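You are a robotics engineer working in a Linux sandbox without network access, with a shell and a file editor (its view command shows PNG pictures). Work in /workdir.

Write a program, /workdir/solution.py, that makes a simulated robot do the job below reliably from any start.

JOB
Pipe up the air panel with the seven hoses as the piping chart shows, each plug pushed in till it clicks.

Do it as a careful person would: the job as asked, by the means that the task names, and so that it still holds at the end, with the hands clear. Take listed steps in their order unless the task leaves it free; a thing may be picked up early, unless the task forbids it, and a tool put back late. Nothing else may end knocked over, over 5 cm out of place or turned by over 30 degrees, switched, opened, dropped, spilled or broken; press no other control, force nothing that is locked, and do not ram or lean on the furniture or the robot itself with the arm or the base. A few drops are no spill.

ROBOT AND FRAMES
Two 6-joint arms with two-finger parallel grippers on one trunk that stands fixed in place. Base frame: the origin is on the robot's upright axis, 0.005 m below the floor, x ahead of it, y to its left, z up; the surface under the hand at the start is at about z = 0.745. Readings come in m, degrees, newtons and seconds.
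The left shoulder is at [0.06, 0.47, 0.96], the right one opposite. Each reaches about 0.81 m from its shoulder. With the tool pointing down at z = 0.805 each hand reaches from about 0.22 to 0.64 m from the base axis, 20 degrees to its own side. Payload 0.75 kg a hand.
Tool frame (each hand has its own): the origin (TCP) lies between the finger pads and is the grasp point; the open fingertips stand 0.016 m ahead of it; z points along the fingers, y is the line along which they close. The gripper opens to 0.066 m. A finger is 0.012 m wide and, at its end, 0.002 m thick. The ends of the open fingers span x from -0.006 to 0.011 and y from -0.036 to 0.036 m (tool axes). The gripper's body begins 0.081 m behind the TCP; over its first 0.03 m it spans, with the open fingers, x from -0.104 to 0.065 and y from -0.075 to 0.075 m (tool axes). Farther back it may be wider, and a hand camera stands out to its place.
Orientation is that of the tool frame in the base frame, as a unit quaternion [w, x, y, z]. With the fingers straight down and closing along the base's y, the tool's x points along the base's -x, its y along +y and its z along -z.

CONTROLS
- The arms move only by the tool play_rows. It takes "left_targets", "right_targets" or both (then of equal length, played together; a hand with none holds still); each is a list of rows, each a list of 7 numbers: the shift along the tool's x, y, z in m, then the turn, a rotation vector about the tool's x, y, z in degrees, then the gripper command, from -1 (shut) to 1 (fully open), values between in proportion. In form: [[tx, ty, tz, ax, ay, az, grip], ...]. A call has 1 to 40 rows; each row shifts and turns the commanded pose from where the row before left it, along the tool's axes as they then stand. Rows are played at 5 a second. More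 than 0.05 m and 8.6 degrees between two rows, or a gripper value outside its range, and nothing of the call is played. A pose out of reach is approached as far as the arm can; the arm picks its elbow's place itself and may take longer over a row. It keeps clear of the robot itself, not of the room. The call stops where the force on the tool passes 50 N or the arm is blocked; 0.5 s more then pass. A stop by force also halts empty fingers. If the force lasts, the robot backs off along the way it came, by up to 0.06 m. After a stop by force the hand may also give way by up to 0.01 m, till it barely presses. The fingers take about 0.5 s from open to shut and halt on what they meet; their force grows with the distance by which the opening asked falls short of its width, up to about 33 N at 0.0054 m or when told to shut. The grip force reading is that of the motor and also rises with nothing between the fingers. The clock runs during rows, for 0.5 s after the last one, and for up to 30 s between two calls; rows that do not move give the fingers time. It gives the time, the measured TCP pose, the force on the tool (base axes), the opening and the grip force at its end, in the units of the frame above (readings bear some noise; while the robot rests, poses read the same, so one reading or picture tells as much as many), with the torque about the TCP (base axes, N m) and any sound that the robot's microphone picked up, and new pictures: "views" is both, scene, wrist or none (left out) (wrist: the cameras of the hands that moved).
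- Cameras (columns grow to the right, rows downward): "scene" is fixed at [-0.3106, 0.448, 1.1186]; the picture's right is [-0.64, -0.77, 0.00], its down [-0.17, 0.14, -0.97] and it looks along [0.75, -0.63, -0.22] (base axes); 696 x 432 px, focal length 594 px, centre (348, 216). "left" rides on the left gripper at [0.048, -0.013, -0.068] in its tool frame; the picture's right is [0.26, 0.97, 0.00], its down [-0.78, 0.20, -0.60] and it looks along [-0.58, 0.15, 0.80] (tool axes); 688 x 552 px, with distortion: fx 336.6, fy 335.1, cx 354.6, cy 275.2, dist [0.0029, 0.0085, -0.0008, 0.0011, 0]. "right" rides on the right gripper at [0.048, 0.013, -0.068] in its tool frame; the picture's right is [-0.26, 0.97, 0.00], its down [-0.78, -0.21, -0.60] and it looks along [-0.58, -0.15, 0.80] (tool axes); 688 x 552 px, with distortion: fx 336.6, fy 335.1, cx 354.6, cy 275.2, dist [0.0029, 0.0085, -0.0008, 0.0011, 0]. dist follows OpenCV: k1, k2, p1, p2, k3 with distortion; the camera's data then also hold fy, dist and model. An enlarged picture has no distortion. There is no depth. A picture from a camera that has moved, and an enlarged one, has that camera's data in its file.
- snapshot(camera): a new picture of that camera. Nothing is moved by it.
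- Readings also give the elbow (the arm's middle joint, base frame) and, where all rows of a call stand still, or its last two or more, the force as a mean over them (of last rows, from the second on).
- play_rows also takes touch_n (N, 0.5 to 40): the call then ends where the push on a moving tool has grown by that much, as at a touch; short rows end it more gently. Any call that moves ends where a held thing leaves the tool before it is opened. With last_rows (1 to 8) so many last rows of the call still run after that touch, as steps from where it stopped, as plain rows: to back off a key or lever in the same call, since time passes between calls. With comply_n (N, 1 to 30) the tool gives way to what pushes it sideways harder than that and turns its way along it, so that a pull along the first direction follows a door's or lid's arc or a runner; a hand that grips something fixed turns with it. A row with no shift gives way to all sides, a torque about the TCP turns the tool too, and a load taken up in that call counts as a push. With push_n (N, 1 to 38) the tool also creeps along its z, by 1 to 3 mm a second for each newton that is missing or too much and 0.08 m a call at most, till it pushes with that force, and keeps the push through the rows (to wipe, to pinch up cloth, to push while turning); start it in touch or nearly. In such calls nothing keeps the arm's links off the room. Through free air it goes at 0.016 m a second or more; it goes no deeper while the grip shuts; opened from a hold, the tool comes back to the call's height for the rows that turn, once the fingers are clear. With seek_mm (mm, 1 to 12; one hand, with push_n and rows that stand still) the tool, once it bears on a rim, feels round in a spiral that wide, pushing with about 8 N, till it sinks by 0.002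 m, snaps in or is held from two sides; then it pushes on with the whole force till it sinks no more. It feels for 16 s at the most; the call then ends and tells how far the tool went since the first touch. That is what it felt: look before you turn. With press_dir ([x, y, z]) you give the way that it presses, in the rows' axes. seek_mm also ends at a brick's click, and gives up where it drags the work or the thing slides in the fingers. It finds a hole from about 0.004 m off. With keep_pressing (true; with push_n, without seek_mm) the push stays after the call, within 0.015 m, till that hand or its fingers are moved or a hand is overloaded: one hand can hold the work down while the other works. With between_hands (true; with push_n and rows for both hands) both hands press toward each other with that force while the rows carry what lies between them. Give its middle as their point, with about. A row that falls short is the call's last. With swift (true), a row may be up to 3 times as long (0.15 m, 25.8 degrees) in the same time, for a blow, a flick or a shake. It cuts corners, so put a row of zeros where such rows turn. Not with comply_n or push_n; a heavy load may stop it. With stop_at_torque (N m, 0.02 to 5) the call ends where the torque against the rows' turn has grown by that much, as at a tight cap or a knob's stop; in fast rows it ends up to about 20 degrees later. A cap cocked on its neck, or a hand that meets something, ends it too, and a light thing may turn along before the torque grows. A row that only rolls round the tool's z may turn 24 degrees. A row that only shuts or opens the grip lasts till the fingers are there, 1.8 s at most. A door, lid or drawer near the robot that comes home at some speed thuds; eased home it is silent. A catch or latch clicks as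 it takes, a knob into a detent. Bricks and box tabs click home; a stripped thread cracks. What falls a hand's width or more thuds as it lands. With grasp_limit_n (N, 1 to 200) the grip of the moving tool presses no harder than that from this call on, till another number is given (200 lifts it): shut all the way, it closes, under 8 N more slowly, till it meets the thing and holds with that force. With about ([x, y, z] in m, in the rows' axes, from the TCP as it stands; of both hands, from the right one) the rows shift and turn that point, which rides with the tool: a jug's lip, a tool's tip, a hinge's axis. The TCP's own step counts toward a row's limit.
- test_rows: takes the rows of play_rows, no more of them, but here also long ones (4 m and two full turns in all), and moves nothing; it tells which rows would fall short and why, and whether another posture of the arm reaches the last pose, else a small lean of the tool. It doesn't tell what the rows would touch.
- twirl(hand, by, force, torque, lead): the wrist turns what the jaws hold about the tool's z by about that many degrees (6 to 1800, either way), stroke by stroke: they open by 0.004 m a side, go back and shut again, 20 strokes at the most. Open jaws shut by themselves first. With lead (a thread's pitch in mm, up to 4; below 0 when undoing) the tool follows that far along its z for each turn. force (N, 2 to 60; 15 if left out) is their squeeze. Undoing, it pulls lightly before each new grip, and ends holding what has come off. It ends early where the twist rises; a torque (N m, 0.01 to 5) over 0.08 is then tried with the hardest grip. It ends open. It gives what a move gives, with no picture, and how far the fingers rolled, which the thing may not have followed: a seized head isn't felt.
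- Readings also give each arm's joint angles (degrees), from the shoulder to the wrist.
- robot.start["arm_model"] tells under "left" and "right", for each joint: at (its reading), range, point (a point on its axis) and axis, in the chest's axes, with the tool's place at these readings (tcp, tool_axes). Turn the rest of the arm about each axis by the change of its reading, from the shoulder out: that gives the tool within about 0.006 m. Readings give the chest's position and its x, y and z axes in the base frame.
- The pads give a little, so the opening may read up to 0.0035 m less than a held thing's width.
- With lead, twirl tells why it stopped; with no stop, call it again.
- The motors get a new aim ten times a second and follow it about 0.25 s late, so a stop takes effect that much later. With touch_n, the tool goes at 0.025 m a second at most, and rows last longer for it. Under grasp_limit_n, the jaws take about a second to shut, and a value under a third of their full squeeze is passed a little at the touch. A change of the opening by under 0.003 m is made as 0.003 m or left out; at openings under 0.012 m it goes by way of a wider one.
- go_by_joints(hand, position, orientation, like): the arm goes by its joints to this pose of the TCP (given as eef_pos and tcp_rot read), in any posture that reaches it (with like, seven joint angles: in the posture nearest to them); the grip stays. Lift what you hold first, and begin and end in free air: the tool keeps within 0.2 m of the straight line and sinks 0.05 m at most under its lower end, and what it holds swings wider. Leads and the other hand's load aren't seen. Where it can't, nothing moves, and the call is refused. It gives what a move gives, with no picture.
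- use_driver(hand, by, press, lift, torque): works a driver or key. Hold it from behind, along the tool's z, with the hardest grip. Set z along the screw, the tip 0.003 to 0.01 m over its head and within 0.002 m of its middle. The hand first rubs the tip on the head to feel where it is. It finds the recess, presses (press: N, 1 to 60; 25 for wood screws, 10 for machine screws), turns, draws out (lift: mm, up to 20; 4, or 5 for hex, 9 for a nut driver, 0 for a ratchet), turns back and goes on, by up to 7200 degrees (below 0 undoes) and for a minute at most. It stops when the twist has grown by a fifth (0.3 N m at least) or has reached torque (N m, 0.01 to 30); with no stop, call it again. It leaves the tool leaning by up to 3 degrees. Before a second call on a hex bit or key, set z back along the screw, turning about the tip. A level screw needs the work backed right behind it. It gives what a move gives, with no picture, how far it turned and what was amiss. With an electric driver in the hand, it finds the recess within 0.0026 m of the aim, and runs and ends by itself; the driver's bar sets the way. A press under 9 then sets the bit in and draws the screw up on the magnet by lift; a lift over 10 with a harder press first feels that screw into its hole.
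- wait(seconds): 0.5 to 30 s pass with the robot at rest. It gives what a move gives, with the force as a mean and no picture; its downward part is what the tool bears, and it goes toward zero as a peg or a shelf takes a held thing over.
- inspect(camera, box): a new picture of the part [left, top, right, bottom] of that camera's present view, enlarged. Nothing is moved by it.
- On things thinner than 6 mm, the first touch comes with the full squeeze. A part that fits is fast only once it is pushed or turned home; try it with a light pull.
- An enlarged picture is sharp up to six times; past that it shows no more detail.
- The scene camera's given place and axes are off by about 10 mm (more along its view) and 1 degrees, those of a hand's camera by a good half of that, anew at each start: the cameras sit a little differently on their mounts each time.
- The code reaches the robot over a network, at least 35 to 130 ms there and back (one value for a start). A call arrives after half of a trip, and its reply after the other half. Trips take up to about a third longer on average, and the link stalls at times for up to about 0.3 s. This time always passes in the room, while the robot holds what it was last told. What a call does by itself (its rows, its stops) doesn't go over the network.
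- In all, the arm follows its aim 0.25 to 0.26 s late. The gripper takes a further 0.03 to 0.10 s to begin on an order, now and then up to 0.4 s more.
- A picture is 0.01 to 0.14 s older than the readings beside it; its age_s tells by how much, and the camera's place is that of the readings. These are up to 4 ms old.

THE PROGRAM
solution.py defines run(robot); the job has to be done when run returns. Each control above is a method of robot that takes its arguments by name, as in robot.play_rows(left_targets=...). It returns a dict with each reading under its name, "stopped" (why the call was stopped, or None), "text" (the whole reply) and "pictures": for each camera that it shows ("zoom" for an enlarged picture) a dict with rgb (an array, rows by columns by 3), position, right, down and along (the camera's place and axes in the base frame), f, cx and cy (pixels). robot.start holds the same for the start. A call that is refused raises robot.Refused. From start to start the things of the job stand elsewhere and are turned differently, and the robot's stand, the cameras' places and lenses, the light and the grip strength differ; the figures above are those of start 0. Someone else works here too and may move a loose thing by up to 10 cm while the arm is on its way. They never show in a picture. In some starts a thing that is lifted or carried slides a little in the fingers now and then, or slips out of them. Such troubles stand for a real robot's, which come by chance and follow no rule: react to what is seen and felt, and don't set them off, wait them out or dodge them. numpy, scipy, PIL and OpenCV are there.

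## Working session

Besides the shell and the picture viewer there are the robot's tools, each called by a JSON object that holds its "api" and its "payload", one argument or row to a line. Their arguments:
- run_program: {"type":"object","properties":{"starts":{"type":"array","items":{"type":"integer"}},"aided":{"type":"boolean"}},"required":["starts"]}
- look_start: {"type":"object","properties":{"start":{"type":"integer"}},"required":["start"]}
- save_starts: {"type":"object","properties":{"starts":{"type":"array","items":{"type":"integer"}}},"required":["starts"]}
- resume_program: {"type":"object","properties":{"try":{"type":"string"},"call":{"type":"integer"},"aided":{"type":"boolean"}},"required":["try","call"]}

Start 0 reads:
time_s: 0.0
left_eef_pos: [0.3489, 0.0514, 0.9875]
left_tcp_rot: [-0.007, 0.002, 1.0, 0.011]
left_force: [-0.2, 0.4, 0.1]
left_moment: [0.0, -0.05, 0.02]
left_gripper_width: 0.0661
left_grasp_force: 0.0
left_joint angles: [55.4, 33.2, 0.0, 55.2, -0.1, 93.2, 55.1]
left_elbow: [0.181, 0.2941, 1.1791]
right_eef_pos: [0.3762, -0.3929, 1.04]
right_tcp_rot: [-0.01, 0.0, 1.0, -0.004]
right_force: [0.0, 0.0, -0.3]
right_moment: [0.0, 0.02, 0.01]
right_gripper_width: 0.0661
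right_grasp_force: 0.1
right_joint angles: [13.8, -5.5, 0.0, 100.2, -0.1, 86.5, 13.7]
right_elbow: [0.0901, -0.4631, 1.2641]
chest position: [0.0001, -0.0001, 0.9599]
chest axes: [[1.0, 0.0, 0.0], [0.0, 1.0, 0.0], [0.0, 0.0, 1.0]]
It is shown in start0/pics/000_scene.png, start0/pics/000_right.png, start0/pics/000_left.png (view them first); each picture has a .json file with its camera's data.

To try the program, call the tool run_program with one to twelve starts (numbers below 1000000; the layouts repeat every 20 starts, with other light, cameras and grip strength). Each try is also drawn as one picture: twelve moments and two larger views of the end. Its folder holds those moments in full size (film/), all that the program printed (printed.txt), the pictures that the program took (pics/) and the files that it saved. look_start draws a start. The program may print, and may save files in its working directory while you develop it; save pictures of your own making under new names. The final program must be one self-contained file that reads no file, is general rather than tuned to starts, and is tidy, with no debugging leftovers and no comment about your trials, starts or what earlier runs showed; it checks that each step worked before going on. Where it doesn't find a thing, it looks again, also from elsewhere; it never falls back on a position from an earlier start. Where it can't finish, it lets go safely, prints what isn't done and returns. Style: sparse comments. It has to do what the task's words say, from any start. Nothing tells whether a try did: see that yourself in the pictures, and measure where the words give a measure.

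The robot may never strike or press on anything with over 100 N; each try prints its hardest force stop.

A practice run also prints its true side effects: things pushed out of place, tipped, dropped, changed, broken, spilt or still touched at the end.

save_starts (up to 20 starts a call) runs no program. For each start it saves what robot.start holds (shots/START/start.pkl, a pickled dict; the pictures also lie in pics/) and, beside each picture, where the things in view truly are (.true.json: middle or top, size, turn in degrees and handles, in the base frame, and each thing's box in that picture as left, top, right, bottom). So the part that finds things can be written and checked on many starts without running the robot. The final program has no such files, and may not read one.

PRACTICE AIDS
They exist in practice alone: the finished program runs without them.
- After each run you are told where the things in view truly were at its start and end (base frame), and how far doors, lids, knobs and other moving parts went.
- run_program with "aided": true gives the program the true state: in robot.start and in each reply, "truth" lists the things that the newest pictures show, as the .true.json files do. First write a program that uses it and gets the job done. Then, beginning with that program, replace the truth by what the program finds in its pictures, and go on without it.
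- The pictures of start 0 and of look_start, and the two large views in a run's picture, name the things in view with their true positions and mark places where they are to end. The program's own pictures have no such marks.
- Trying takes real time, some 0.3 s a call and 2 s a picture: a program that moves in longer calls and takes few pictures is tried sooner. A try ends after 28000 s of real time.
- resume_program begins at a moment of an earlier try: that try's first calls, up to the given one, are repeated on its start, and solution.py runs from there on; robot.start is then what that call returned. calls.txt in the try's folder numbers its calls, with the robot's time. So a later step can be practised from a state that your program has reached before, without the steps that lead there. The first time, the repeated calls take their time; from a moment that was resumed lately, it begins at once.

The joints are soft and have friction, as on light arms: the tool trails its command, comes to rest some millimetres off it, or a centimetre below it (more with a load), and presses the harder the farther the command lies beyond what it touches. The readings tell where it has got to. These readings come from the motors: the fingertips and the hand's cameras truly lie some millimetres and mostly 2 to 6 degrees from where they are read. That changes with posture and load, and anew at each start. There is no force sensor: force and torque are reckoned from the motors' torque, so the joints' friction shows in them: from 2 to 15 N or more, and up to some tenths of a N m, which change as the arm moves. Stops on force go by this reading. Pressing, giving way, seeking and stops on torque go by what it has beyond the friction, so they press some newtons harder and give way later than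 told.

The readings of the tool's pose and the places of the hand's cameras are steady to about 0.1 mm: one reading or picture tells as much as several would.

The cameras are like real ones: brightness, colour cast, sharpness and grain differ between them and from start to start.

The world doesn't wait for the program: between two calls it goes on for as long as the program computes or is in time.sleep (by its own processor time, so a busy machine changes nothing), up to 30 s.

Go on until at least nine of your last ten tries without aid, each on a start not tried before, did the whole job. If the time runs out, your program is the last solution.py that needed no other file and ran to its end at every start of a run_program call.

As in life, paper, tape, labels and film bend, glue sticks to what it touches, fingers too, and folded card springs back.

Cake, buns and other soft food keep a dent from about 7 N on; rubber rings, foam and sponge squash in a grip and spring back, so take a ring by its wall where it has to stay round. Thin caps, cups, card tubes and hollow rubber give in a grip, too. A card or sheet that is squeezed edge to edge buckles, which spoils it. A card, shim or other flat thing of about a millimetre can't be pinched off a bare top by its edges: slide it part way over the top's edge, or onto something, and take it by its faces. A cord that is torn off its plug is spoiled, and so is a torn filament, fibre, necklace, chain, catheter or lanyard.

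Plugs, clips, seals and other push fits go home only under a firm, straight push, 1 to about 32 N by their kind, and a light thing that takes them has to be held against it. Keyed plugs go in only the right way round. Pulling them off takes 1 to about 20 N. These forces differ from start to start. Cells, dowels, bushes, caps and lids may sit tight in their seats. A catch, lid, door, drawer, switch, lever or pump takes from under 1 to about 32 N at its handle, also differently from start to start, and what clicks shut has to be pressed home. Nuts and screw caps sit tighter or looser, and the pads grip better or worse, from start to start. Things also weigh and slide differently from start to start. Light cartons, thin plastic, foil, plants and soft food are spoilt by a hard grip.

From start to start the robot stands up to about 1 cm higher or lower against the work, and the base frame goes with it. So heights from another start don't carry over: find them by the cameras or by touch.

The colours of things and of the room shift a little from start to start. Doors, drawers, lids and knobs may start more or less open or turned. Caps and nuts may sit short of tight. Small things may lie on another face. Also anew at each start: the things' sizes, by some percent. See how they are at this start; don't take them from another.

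```bash
cd /workdir; ls -laR . | head -50; cat start0/pics/*.json; nproc; free -g; python -c "import cv2, scipy, numpy; print(cv2.__version__, scipy.__version__, numpy.__version__)"; pip list 2>/dev/null
```

```text
.:
total 16
drwxr-xr-x  4 agent agent 4096 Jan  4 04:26 .
drwxr-xr-x 22 root  root  4096 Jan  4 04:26 ..
drwxr-xr-x  2 agent agent 4096 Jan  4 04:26 pics
drwxr-xr-x  3 agent agent 4096 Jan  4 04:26 start0

./pics:
total 8
drwxr-xr-x 2 agent agent 4096 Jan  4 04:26 .
drwxr-xr-x 4 agent agent 4096 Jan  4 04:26 ..

./start0:
total 12
drwxr-xr-x 3 agent agent 4096 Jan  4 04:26 .
drwxr-xr-x 4 agent agent 4096 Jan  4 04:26 ..
drwxr-xr-x 2 agent agent 4096 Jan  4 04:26 pics

./start0/pics:
total 1500
drwxr-xr-x 2 agent agent   4096 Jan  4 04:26 .
drwxr-xr-x 3 agent agent   4096 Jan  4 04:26 ..
-rw-r--r-- 1 agent agent    276 Jan  1  1970 000_left.json
-rw-r--r-- 1 agent agent 580614 Jan  1  1970 000_left.png
-rw-r--r-- 1 agent agent    278 Jan  1  1970 000_right.json
-rw-r--r-- 1 agent agent 485045 Jan  1  1970 000_right.png
-rw-r--r-- 1 agent agent    199 Jan  1  1970 000_scene.json
-rw-r--r-- 1 agent agent 442615 Jan  1  1970 000_scene.png
{"position": [0.3015, 0.0371, 1.0554], "right": [-0.2526, 0.9672, 0.0251], "down": [0.7844, 0.1895, 0.5906], "along": [0.5665, 0.1689, -0.8066], "f": 336.6, "cx": 354.6, "cy": 275.2, "fy": 335.1, "dist": [0.0029, 0.0085, -0.0008, 0.0011, 0], "model": "radial", "age_s": 0.024}{"position": [0.3308, -0.3794, 1.1081], "right": [0.2546, 0.967, -0.0118], "down": [0.7874, -0.2002, 0.5831], "along": [0.5615, -0.1576, -0.8124], "f": 336.6, "cx": 354.6, "cy": 275.2, "fy": 335.1, "dist": [0.0029, 0.0085, -0.0008, 0.0011, 0], "model": "radial", "age_s": 0.051}{"position": [-0.3106, 0.448, 1.1186], "right": [-0.6418, -0.7669, 0.0], "down":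 [-0.1707, 0.1429, -0.9749], "along": [0.7477, -0.6257, -0.2226], "f": 593.5, "cx": 348.0, "cy": 216.0, "age_s": 0.076}2
               total        used        free      shared  buff/cache   available
Mem:               3           0           3           0           0           3
Swap:              0           0           0
4.12.0 1.16.1 2.3.5
```

View /workdir/start0/pics/000_scene.png

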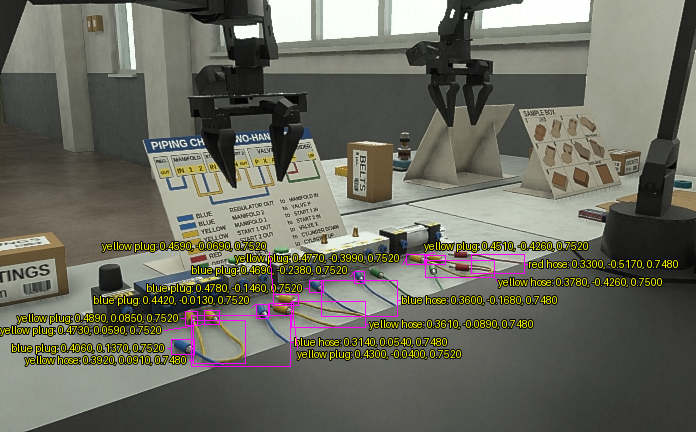

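View /workdir/start0/pics/000_right.png

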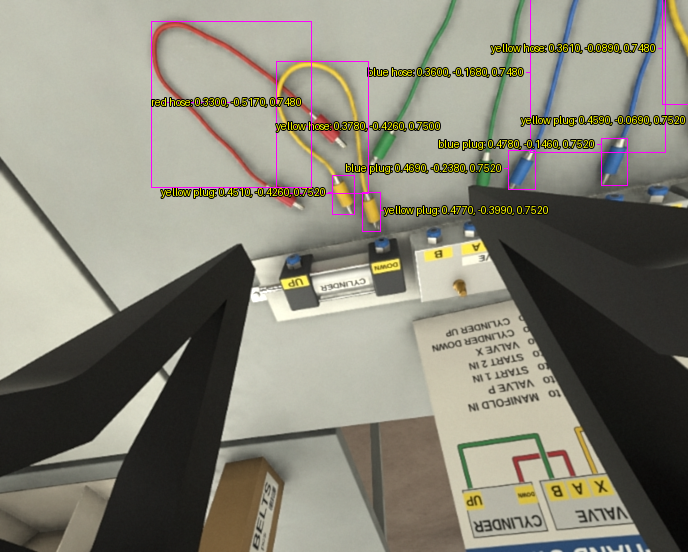

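View /workdir/start0/pics/000_left.png

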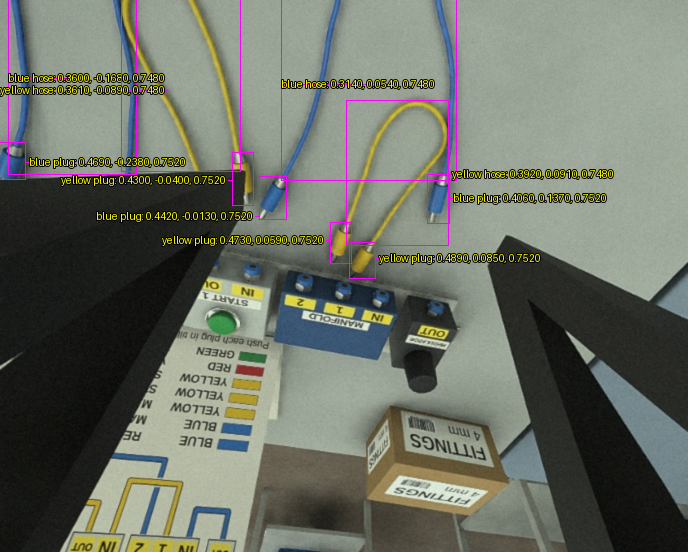

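{"api": "save_starts", "payload": {
  "starts": [0,1,2,3,4,5,6,7,8,9,10,11,12,13,14,15,16,17,18,19]
}}

```text
shots/0: start.pkl, pics/000_scene.true.json, pics/000_right.true.json, pics/000_left.true.json
shots/1: start.pkl, pics/000_scene.true.json, pics/000_right.true.json, pics/000_left.true.json
shots/2: start.pkl, pics/000_scene.true.json, pics/000_right.true.json, pics/000_left.true.json
shots/3: start.pkl, pics/000_scene.true.json, pics/000_right.true.json, pics/000_left.true.json
shots/4: start.pkl, pics/000_scene.true.json, pics/000_right.true.json, pics/000_left.true.json
shots/5: start.pkl, pics/000_scene.true.json, pics/000_right.true.json, pics/000_left.true.json
shots/6: start.pkl, pics/000_scene.true.json, pics/000_right.true.json, pics/000_left.true.json
shots/7: start.pkl, pics/000_scene.true.json, pics/000_right.true.json, pics/000_left.true.json
shots/8: start.pkl, pics/000_scene.true.json, pics/000_right.true.json, pics/000_left.true.json
shots/9: start.pkl, pics/000_scene.true.json, pics/000_right.true.json, pics/000_left.true.json
shots/10: start.pkl, pics/000_scene.true.json, pics/000_right.true.json, pics/000_left.true.json
shots/11: start.pkl, pics/000_scene.true.json, pics/000_right.true.json, pics/000_left.true.json
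shots/12: start.pkl, pics/000_scene.true.json, pics/000_right.true.json, pics/000_left.true.json
shots/13: start.pkl, pics/000_scene.true.json, pics/000_right.true.json, pics/000_left.true.json
shots/14: start.pkl, pics/000_scene.true.json, pics/000_right.true.json, pics/000_left.true.json
shots/15: start.pkl, pics/000_scene.true.json, pics/000_right.true.json, pics/000_left.true.json
shots/16: start.pkl, pics/000_scene.true.json, pics/000_right.true.json, pics/000_left.true.json
shots/17: start.pkl, pics/000_scene.true.json, pics/000_right.true.json, pics/000_left.true.json
shots/18: start.pkl, pics/000_scene.true.json, pics/000_right.true.json, pics/000_left.true.json
shots/19: start.pkl, pics/000_scene.true.json, pics/000_right.true.json, pics/000_left.true.json
```

{"api": "look_start", "payload": {
  "start": 1
}}

```text
time_s: 0.0
left_eef_pos: [0.4096, 0.2718, 1.0456]
left_tcp_rot: [-0.009, 0.001, 1.0, 0.006]
left_force: [-0.8, 0.5, 0.6]
left_moment: [-0.01, 0.01, 0.0]
left_gripper_width: 0.0659
left_grasp_force: 0.0
left_joint angles: [29.6, 9.0, 0.0, 81.2, -0.1, 90.9, 29.4]
left_elbow: [0.1519, 0.4181, 1.2471]
right_eef_pos: [0.3452, -0.0665, 0.9812]
right_tcp_rot: [-0.007, -0.004, 1.0, -0.009]
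right_force: [0.1, -0.2, 0.0]
right_moment: [-0.01, -0.05, 0.01]
right_gripper_width: 0.0659
right_grasp_force: 0.1
right_joint angles: [54.7, 29.3, 0.0, 62.9, 0.1, 89.2, 54.3]
right_elbow: [0.1749, -0.3079, 1.192]
chest position: [-0.0001, -0.0002, 0.9601]
chest axes: [[1.0, 0.0, 0.0], [0.0, 1.0, 0.0], [0.0, 0.0, 1.0]]
pictures: runs/002_start1/pics/000_scene.png, runs/002_start1/pics/000_right.png, runs/002_start1/pics/000_left.png
```

```bash
cd /workdir; ls -R shots/0; cat shots/0/pics/*.true.json; python -c "
import pickle
s=pickle.load(open('shots/0/start.pkl','rb'))
for k,v in s.items():
    if k=='pictures':
        for c,p in v.items():
            print(c,{a:(b if a!='rgb' else b.shape) for a,b in p.items()})
    else: print(k,':',v)
"
```

```text
shots/0:
pics
start.pkl

shots/0/pics:
000_left.json
000_left.png
000_left.true.json
000_right.json
000_right.png
000_right.true.json
000_scene.json
000_scene.png
000_scene.true.json
{"time_s": 0.0, "things": [{"name": "blue hose", "centre": [0.36, -0.168, 0.748], "corners": [[0.457, -0.142, 0.752], [0.286, -0.141, 0.747], [0.278, -0.174, 0.747], [0.45, -0.228, 0.752]], "top_z": 0.752, "box": [8, -12, 136, 174]}, {"name": "blue plug", "centre": [0.478, -0.146, 0.752], "size": [0.014, 0.014, 0.047], "yaw": -102.0, "tilt": 90, "foot_top_z": [0.745, 0.759]}, {"name": "blue plug", "centre": [0.469, -0.238, 0.752], "size": [0.014, 0.014, 0.047], "yaw": -118.0, "tilt": 90, "foot_top_z": [0.745, 0.759], "box": [-2, 142, 25, 179]}, {"name": "blue hose", "centre": [0.314, 0.054, 0.748], "corners": [[0.422, -0.006, 0.752], [0.385, 0.134, 0.752], [0.236, 0.054, 0.747], [0.243, 0.021, 0.747]], "top_z": 0.752, "box": [281, -6, 456, 180]}, {"name": "blue plug", "centre": [0.406, 0.137, 0.752], "size": [0.014, 0.014, 0.047], "yaw":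 -82.0, "tilt": 90, "foot_top_z": [0.744, 0.759], "box": [427, 174, 449, 223]}, {"name": "blue plug", "centre": [0.442, -0.013, 0.752], "size": [0.014, 0.014, 0.047], "yaw": -110.0, "tilt": 90, "foot_top_z": [0.745, 0.759], "box": [259, 176, 286, 219]}, {"name": "yellow hose", "centre": [0.392, 0.091, 0.748], "corners": [[0.468, 0.09, 0.752], [0.349, 0.122, 0.747], [0.336, 0.089, 0.747], [0.452, 0.061, 0.752]], "top_z": 0.752, "box": [346, 100, 448, 245]}, {"name": "yellow plug", "centre": [0.489, 0.085, 0.752], "size": [0.014, 0.014, 0.047], "yaw": -104.0, "tilt": 90, "foot_top_z": [0.745, 0.759], "box": [349, 242, 375, 278]}, {"name": "yellow plug", "centre": [0.473, 0.059, 0.752], "size": [0.014, 0.014, 0.047], "yaw": -96.0, "tilt": 90, "foot_top_z": [0.744, 0.759], "box": [330, 222, 351, 263]}, {"name": "yellow hose", "centre": [0.378, -0.426, 0.75], "corners": [[0.455, -0.401, 0.752], [0.338, -0.406, 0.75], [0.33, -0.454, 0.753], [0.43, -0.43, 0.752]], "top_z": 0.754}, {"name": "yellow plug", "centre": [0.477, -0.399, 0.752], "size": [0.014, 0.014, 0.047], "yaw": -85.0, "tilt": 90, "foot_top_z": [0.744, 0.759]}, {"name": "yellow plug", "centre": [0.451, -0.426, 0.752], "size": [0.014, 0.014, 0.047], "yaw": -79.0, "tilt": 90, "foot_top_z": [0.744, 0.759]}, {"name": "yellow hose", "centre": [0.361, -0.089, 0.748], "corners": [[0.439, -0.077, 0.752], [0.409, -0.045, 0.752], [0.306, -0.091, 0.747], [0.323, -0.127, 0.747]], "top_z": 0.752, "box": [121, -8, 240, 171]}, {"name": "yellow plug", "centre": [0.43, -0.04, 0.752], "size": [0.014, 0.014, 0.047], "yaw": -76.0, "tilt": 90, "foot_top_z": [0.744, 0.759], "box": [232, 152, 253, 205]}, {"name": "yellow plug", "centre": [0.459, -0.069, 0.752], "size": [0.014, 0.014, 0.047], "yaw": -68.0, "tilt": 90, "foot_top_z": [0.745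, 0.759]}, {"name": "red hose", "centre": [0.33, -0.517, 0.748], "corners": [[0.424, -0.504, 0.752], [0.365, -0.437, 0.752], [0.271, -0.536, 0.747], [0.301, -0.568, 0.747]], "top_z": 0.752}]}{"time_s": 0.0, "things": [{"name": "blue hose", "centre": [0.36, -0.168, 0.748], "corners": [[0.457, -0.142, 0.752], [0.286, -0.141, 0.747], [0.278, -0.174, 0.747], [0.45, -0.228, 0.752]], "top_z": 0.752, "box": [530, -11, 665, 152]}, {"name": "blue plug", "centre": [0.478, -0.146, 0.752], "size": [0.014, 0.014, 0.047], "yaw": -102.0, "tilt": 90, "foot_top_z": [0.745, 0.759], "box": [601, 138, 627, 185]}, {"name": "blue plug", "centre": [0.469, -0.238, 0.752], "size": [0.014, 0.014, 0.047], "yaw": -118.0, "tilt": 90, "foot_top_z": [0.745, 0.759], "box": [508, 150, 535, 189]}, {"name": "blue hose", "centre": [0.314, 0.054, 0.748], "corners": [[0.422, -0.006, 0.752], [0.385, 0.134, 0.752], [0.236, 0.054, 0.747], [0.243, 0.021, 0.747]], "top_z": 0.752}, {"name": "blue plug", "centre": [0.406, 0.137, 0.752], "size": [0.014, 0.014, 0.047], "yaw": -82.0, "tilt": 90, "foot_top_z": [0.744, 0.759]}, {"name": "blue plug", "centre": [0.442, -0.013, 0.752], "size": [0.014, 0.014, 0.047], "yaw": -110.0, "tilt": 90, "foot_top_z": [0.745, 0.759]}, {"name": "yellow hose", "centre": [0.392, 0.091, 0.748], "corners": [[0.468, 0.09, 0.752], [0.349, 0.122, 0.747], [0.336, 0.089, 0.747], [0.452, 0.061, 0.752]], "top_z": 0.752}, {"name": "yellow plug", "centre": [0.489, 0.085, 0.752], "size": [0.014, 0.014, 0.047], "yaw": -104.0, "tilt": 90, "foot_top_z": [0.745, 0.759]}, {"name": "yellow plug", "centre": [0.473, 0.059, 0.752], "size": [0.014, 0.014, 0.047], "yaw": -96.0, "tilt": 90, "foot_top_z": [0.744, 0.759]}, {"name": "yellow hose", "centre": [0.378, -0.426, 0.75], "corners": [[0.455, -0.401, 0.752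], [0.338, -0.406, 0.75], [0.33, -0.454, 0.753], [0.43, -0.43, 0.752]], "top_z": 0.754, "box": [276, 61, 368, 193]}, {"name": "yellow plug", "centre": [0.477, -0.399, 0.752], "size": [0.014, 0.014, 0.047], "yaw": -85.0, "tilt": 90, "foot_top_z": [0.744, 0.759], "box": [362, 192, 380, 231]}, {"name": "yellow plug", "centre": [0.451, -0.426, 0.752], "size": [0.014, 0.014, 0.047], "yaw": -79.0, "tilt": 90, "foot_top_z": [0.744, 0.759], "box": [332, 175, 354, 214]}, {"name": "yellow hose", "centre": [0.361, -0.089, 0.748], "corners": [[0.439, -0.077, 0.752], [0.409, -0.045, 0.752], [0.306, -0.091, 0.747], [0.323, -0.127, 0.747]], "top_z": 0.752, "box": [662, -13, 710, 104]}, {"name": "yellow plug", "centre": [0.43, -0.04, 0.752], "size": [0.014, 0.014, 0.047], "yaw": -76.0, "tilt": 90, "foot_top_z": [0.744, 0.759]}, {"name": "yellow plug", "centre": [0.459, -0.069, 0.752], "size": [0.014, 0.014, 0.047], "yaw": -68.0, "tilt": 90, "foot_top_z": [0.745, 0.759], "box": [692, 99, 715, 146]}, {"name": "red hose", "centre": [0.33, -0.517, 0.748], "corners": [[0.424, -0.504, 0.752], [0.365, -0.437, 0.752], [0.271, -0.536, 0.747], [0.301, -0.568, 0.747]], "top_z": 0.752, "box": [151, 21, 311, 187]}]}{"time_s": 0.0, "things": [{"name": "blue hose", "centre": [0.36, -0.168, 0.748], "corners": [[0.457, -0.142, 0.752], [0.286, -0.141, 0.747], [0.278, -0.174, 0.747], [0.45, -0.228, 0.752]], "top_z": 0.752, "box": [321, 280, 397, 316]}, {"name": "blue plug", "centre": [0.478, -0.146, 0.752], "size": [0.014, 0.014, 0.047], "yaw": -102.0, "tilt": 90, "foot_top_z": [0.745, 0.759], "box": [309, 280, 323, 292]}, {"name": "blue plug", "centre": [0.469, -0.238, 0.752], "size": [0.014, 0.014, 0.047], "yaw": -118.0, "tilt": 90, "foot_top_z": [0.745, 0.759], "box": [354, 271, 364, 283]}, {"name": "blue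 hose", "centre": [0.314, 0.054, 0.748], "corners": [[0.422, -0.006, 0.752], [0.385, 0.134, 0.752], [0.236, 0.054, 0.747], [0.243, 0.021, 0.747]], "top_z": 0.752, "box": [191, 315, 290, 366]}, {"name": "blue plug", "centre": [0.406, 0.137, 0.752], "size": [0.014, 0.014, 0.047], "yaw": -82.0, "tilt": 90, "foot_top_z": [0.744, 0.759], "box": [171, 339, 194, 354]}, {"name": "blue plug", "centre": [0.442, -0.013, 0.752], "size": [0.014, 0.014, 0.047], "yaw": -110.0, "tilt": 90, "foot_top_z": [0.745, 0.759], "box": [256, 304, 268, 318]}, {"name": "yellow hose", "centre": [0.392, 0.091, 0.748], "corners": [[0.468, 0.09, 0.752], [0.349, 0.122, 0.747], [0.336, 0.089, 0.747], [0.452, 0.061, 0.752]], "top_z": 0.752, "box": [193, 320, 245, 363]}, {"name": "yellow plug", "centre": [0.489, 0.085, 0.752], "size": [0.014, 0.014, 0.047], "yaw": -104.0, "tilt": 90, "foot_top_z": [0.745, 0.759], "box": [185, 311, 197, 325]}, {"name": "yellow plug", "centre": [0.473, 0.059, 0.752], "size": [0.014, 0.014, 0.047], "yaw": -96.0, "tilt": 90, "foot_top_z": [0.744, 0.759], "box": [204, 310, 219, 324]}, {"name": "yellow hose", "centre": [0.378, -0.426, 0.75], "corners": [[0.455, -0.401, 0.752], [0.338, -0.406, 0.75], [0.33, -0.454, 0.753], [0.43, -0.43, 0.752]], "top_z": 0.754, "box": [425, 260, 494, 277]}, {"name": "yellow plug", "centre": [0.477, -0.399, 0.752], "size": [0.014, 0.014, 0.047], "yaw": -85.0, "tilt": 90, "foot_top_z": [0.744, 0.759], "box": [406, 254, 426, 264]}, {"name": "yellow plug", "centre": [0.451, -0.426, 0.752], "size": [0.014, 0.014, 0.047], "yaw": -79.0, "tilt": 90, "foot_top_z": [0.744, 0.759], "box": [424, 255, 445, 264]}, {"name": "yellow hose", "centre": [0.361, -0.089, 0.748], "corners": [[0.439, -0.077, 0.752], [0.409, -0.045, 0.752], [0.306, -0.091, 0.747], [0.323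, -0.127, 0.747]], "top_z": 0.752, "box": [291, 301, 365, 327]}, {"name": "yellow plug", "centre": [0.43, -0.04, 0.752], "size": [0.014, 0.014, 0.047], "yaw": -76.0, "tilt": 90, "foot_top_z": [0.744, 0.759], "box": [269, 303, 293, 315]}, {"name": "yellow plug", "centre": [0.459, -0.069, 0.752], "size": [0.014, 0.014, 0.047], "yaw": -68.0, "tilt": 90, "foot_top_z": [0.745, 0.759], "box": [273, 294, 298, 305]}, {"name": "red hose", "centre": [0.33, -0.517, 0.748], "corners": [[0.424, -0.504, 0.752], [0.365, -0.437, 0.752], [0.271, -0.536, 0.747], [0.301, -0.568, 0.747]], "top_z": 0.752, "box": [471, 254, 524, 273]}]}stopped : None
text : time_s: 0.0
left_eef_pos: [0.3489, 0.0514, 0.9875]
left_tcp_rot: [-0.007, 0.002, 1.0, 0.011]
left_force: [-0.2, 0.4, 0.1]
left_moment: [0.0, -0.05, 0.02]
left_gripper_width: 0.0661
left_grasp_force: 0.0
left_joint angles: [55.4, 33.2, 0.0, 55.2, -0.1, 93.2, 55.1]
left_elbow: [0.181, 0.2941, 1.1791]
right_eef_pos: [0.3762, -0.3929, 1.04]
right_tcp_rot: [-0.01, 0.0, 1.0, -0.004]
right_force: [0.0, 0.0, -0.3]
right_moment: [0.0, 0.02, 0.01]
right_gripper_width: 0.0661
right_grasp_force: 0.1
right_joint angles: [13.8, -5.5, 0.0, 100.2, -0.1, 86.5, 13.7]
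right_elbow: [0.0901, -0.4631, 1.2641]
chest position: [0.0001, -0.0001, 0.9599]
chest axes: [[1.0, 0.0, 0.0], [0.0, 1.0, 0.0], [0.0, 0.0, 1.0]]
time_s : 0.0
left_eef_pos : [0.3489, 0.0514, 0.9875]
left_tcp_rot : [-0.007, 0.002, 1.0, 0.011]
left_force : [-0.2, 0.4, 0.1]
left_moment : [0.0, -0.05, 0.02]
left_gripper_width : 0.0661
left_grasp_force : 0.0
left_joint angles : [55.4, 33.2, 0.0, 55.2, -0.1, 93.2, 55.1]
left_elbow : [0.181, 0.2941, 1.1791]
right_eef_pos : [0.3762, -0.3929, 1.04]
right_tcp_rot : [-0.01, 0.0, 1.0, -0.004]
right_force : [0.0, 0.0, -0.3]
right_moment : [0.0, 0.02, 0.01]
right_gripper_width : 0.0661
right_grasp_force : 0.1
right_joint angles : [13.8, -5.5, 0.0, 100.2, -0.1, 86.5, 13.7]
right_elbow : [0.0901, -0.4631, 1.2641]
chest position : [0.0001, -0.0001, 0.9599]
chest axes : [[1.0, 0.0, 0.0], [0.0, 1.0, 0.0], [0.0, 0.0, 1.0]]
scene {'position': array([-0.3106,  0.448 ,  1.1186]), 'right': array([-0.6418, -0.7669,  0.    ]), 'down': array([-0.1707,  0.1429, -0.9749]), 'along': array([ 0.7477, -0.6257, -0.2226]), 'f': 593.5, 'cx': 348.0, 'cy': 216.0, 'age_s': 0.076, 'rgb': (432, 696, 3)}
right {'position': array([ 0.3308, -0.3794,  1.1081]), 'right': array([ 0.2546,  0.967 , -0.0118]), 'down': array([ 0.7874, -0.2002,  0.5831]), 'along': array([ 0.5615, -0.1576, -0.8124]), 'f': 336.6, 'cx': 354.6, 'cy': 275.2, 'fy': 335.1, 'dist': array([ 0.0029,  0.0085, -0.0008,  0.0011,  0.    ]), 'model': 'radial', 'age_s': 0.051, 'rgb': (552, 688, 3)}
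left {'position': array([0.3015, 0.0371, 1.0554]), 'right': array([-0.2526,  0.9672,  0.0251]), 'down': array([0.7844, 0.1895, 0.5906]), 'along': array([ 0.5665,  0.1689, -0.8066]), 'f': 336.6, 'cx': 354.6, 'cy': 275.2, 'fy': 335.1, 'dist': array([ 0.0029,  0.0085, -0.0008,  0.0011,  0.    ]), 'model': 'radial', 'age_s': 0.024, 'rgb': (552, 688, 3)}
arm_model : {'left': {'at': [55.42, 33.17, 0.0, 55.19, -0.07, 93.18, 55.11], 'range': [[-175.0, 175.0], [-104.0, 70.0], [0.0, 0.0], [2.0, 178.0], [-175.0, 175.0], [-105.0, 126.0], [-175.0, 175.0]], 'point': [[0.06, 0.47, -0.048], [0.06, 0.47, 0.0], [0.06, 0.47, 0.0], [0.1814, 0.2938, 0.2185], [0.2949, 0.1292, 0.2243], [0.3516, 0.0469, 0.2271], [0.3502, 0.0493, 0.1224]], 'axis': [[0.0, 0.0, -1.0], [0.8233, 0.5675, 0.0], [0.0, 0.0, 0.0], [0.8233, 0.5675, 0.0], [-0.5673, 0.823, -0.0286], [0.8233, 0.5676, 0.0013], [0.0142, -0.0229, 0.9996]], 'slides': [False, False, False, False, False, False, False], 'tcp': [0.3489, 0.0515, 0.0274], 'tool_axes': [[-0.9999, 0.0043, 0.0135], [0.0046, 0.9997, 0.0228], [-0.0134, 0.0229, -0.9996]]}, 'right': {'at': [13.76, -5.51, 0.0, 100.23, -0.1, 86.49, 13.7], 'range': [[-175.0, 175.0], [-104.0, 70.0], [0.0, 0.0], [2.0, 178.0], [-175.0, 175.0], [-105.0, 126.0], [-175.0, 175.0]], 'point': [[0.06, -0.47, -0.0481], [0.06, -0.47, 0.0], [0.06, -0.47, 0.0], [0.0896, -0.4628, 0.3043], [0.2832, -0.4154, 0.2879], [0.38, -0.3917, 0.2796], [0.3779, -0.3924, 0.1749]], 'axis': [[0.0, 0.0, 1.0], [-0.2378, 0.9713, 0.0], [0.0, 0.0, 0.0], [-0.2378, 0.9713, 0.0], [0.968, 0.237, -0.0823], [-0.2379, 0.9713, -0.0017], [-0.0202, -0.0067, -0.9998]], 'slides': [False, False, False, False, False, False, False], 'tcp': [0.376, -0.393, 0.0799], 'tool_axes': [[-0.9998, -0.0001, 0.0194], [-0.0003, 1.0, -0.0067], [-0.0194, -0.0067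, -0.9998]]}}
```

```bash
cd /workdir; mkdir -p tmp; python -c "
import pickle,cv2,numpy as np
for g in range(5):
    rows=[]
    for i in range(g*4,g*4+4):
        s=pickle.load(open(f'shots/{i}/start.pkl','rb'))
        ims=[]
        for c in ['scene','left','right']:
            im=s['pictures'][c]['rgb']
            im=cv2.resize(im,(int(im.shape[1]*432/im.shape[0]),432),interpolation=cv2.INTER_AREA)
            ims.append(im)
        rows.append(np.hstack(ims))
    cv2.imwrite(f'tmp/m{g}.png',np.vstack(rows)[:,:,::-1])
s=pickle.load(open('shots/0/start.pkl','rb'))
im=s['pictures']['scene']['rgb'][120:400,80:540]
cv2.imwrite('tmp/a.png',cv2.resize(im,None,fx=3.5,fy=3.5,interpolation=cv2.INTER_CUBIC)[:,:,::-1])
"
```

```text
(no output)
```

View /workdir/tmp/a.png

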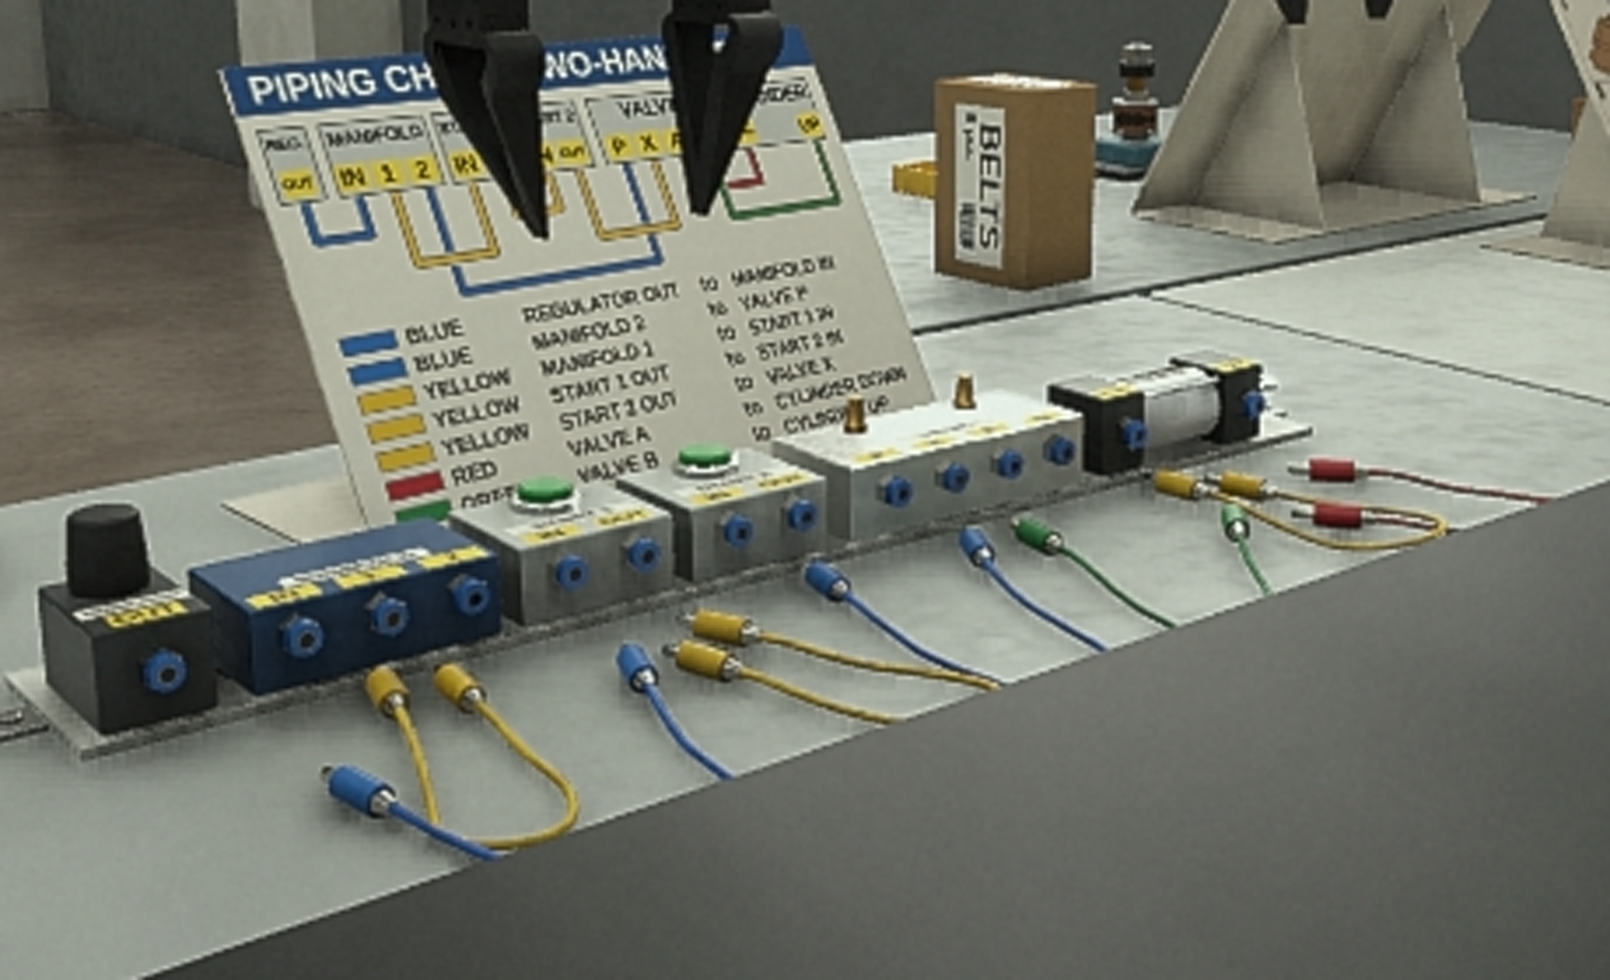

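View /workdir/tmp/m0.png

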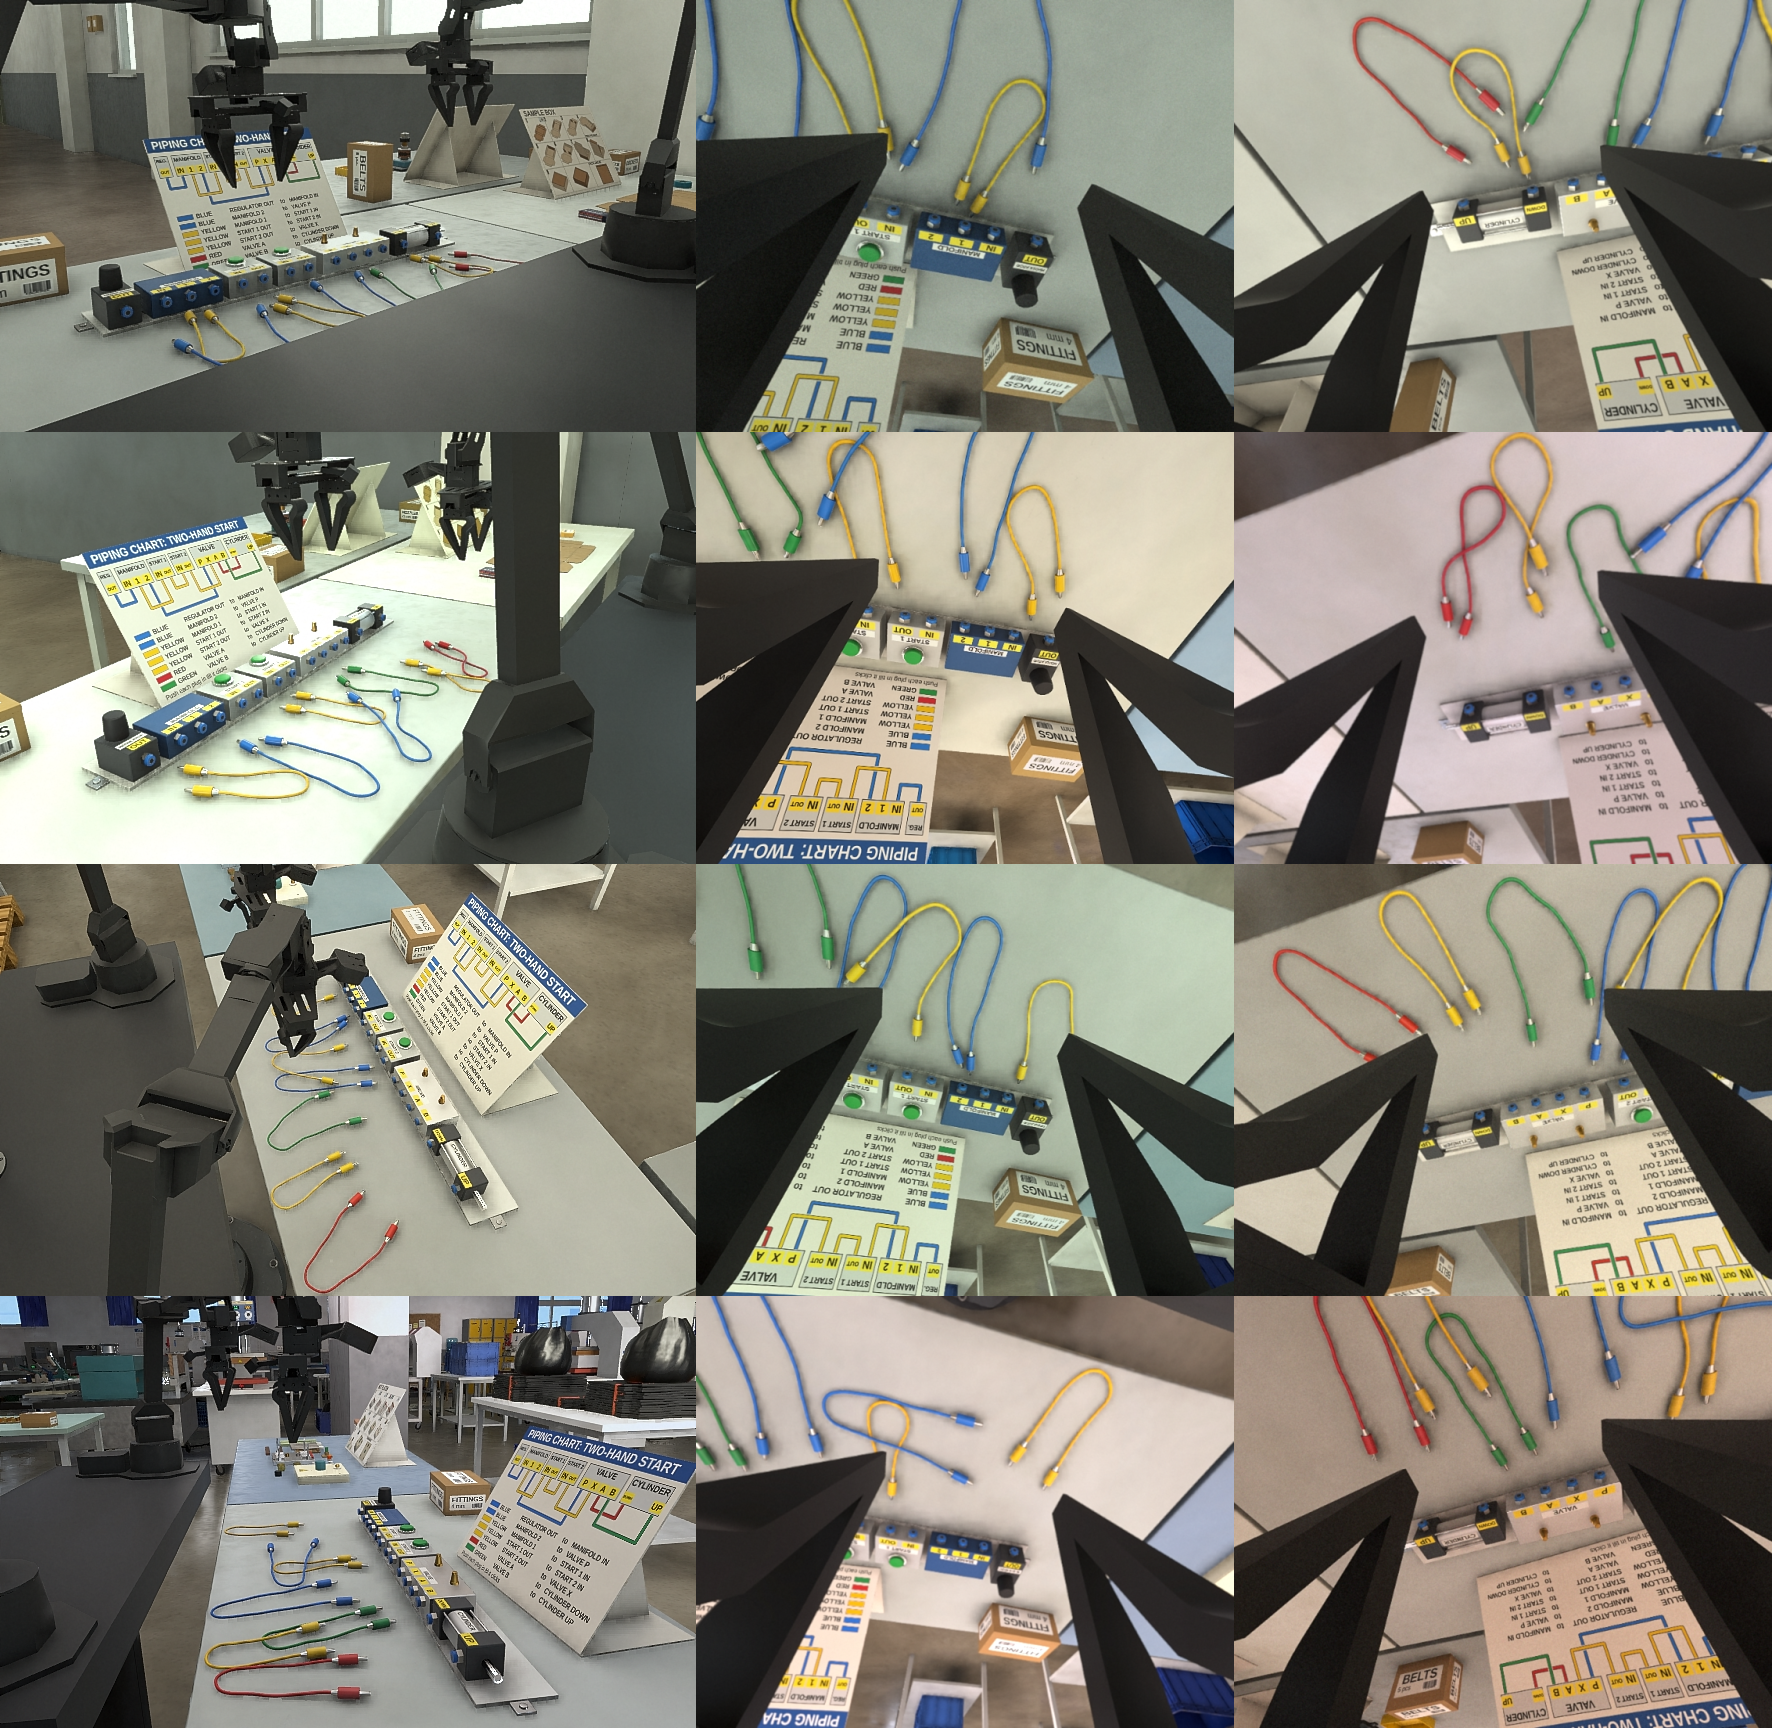

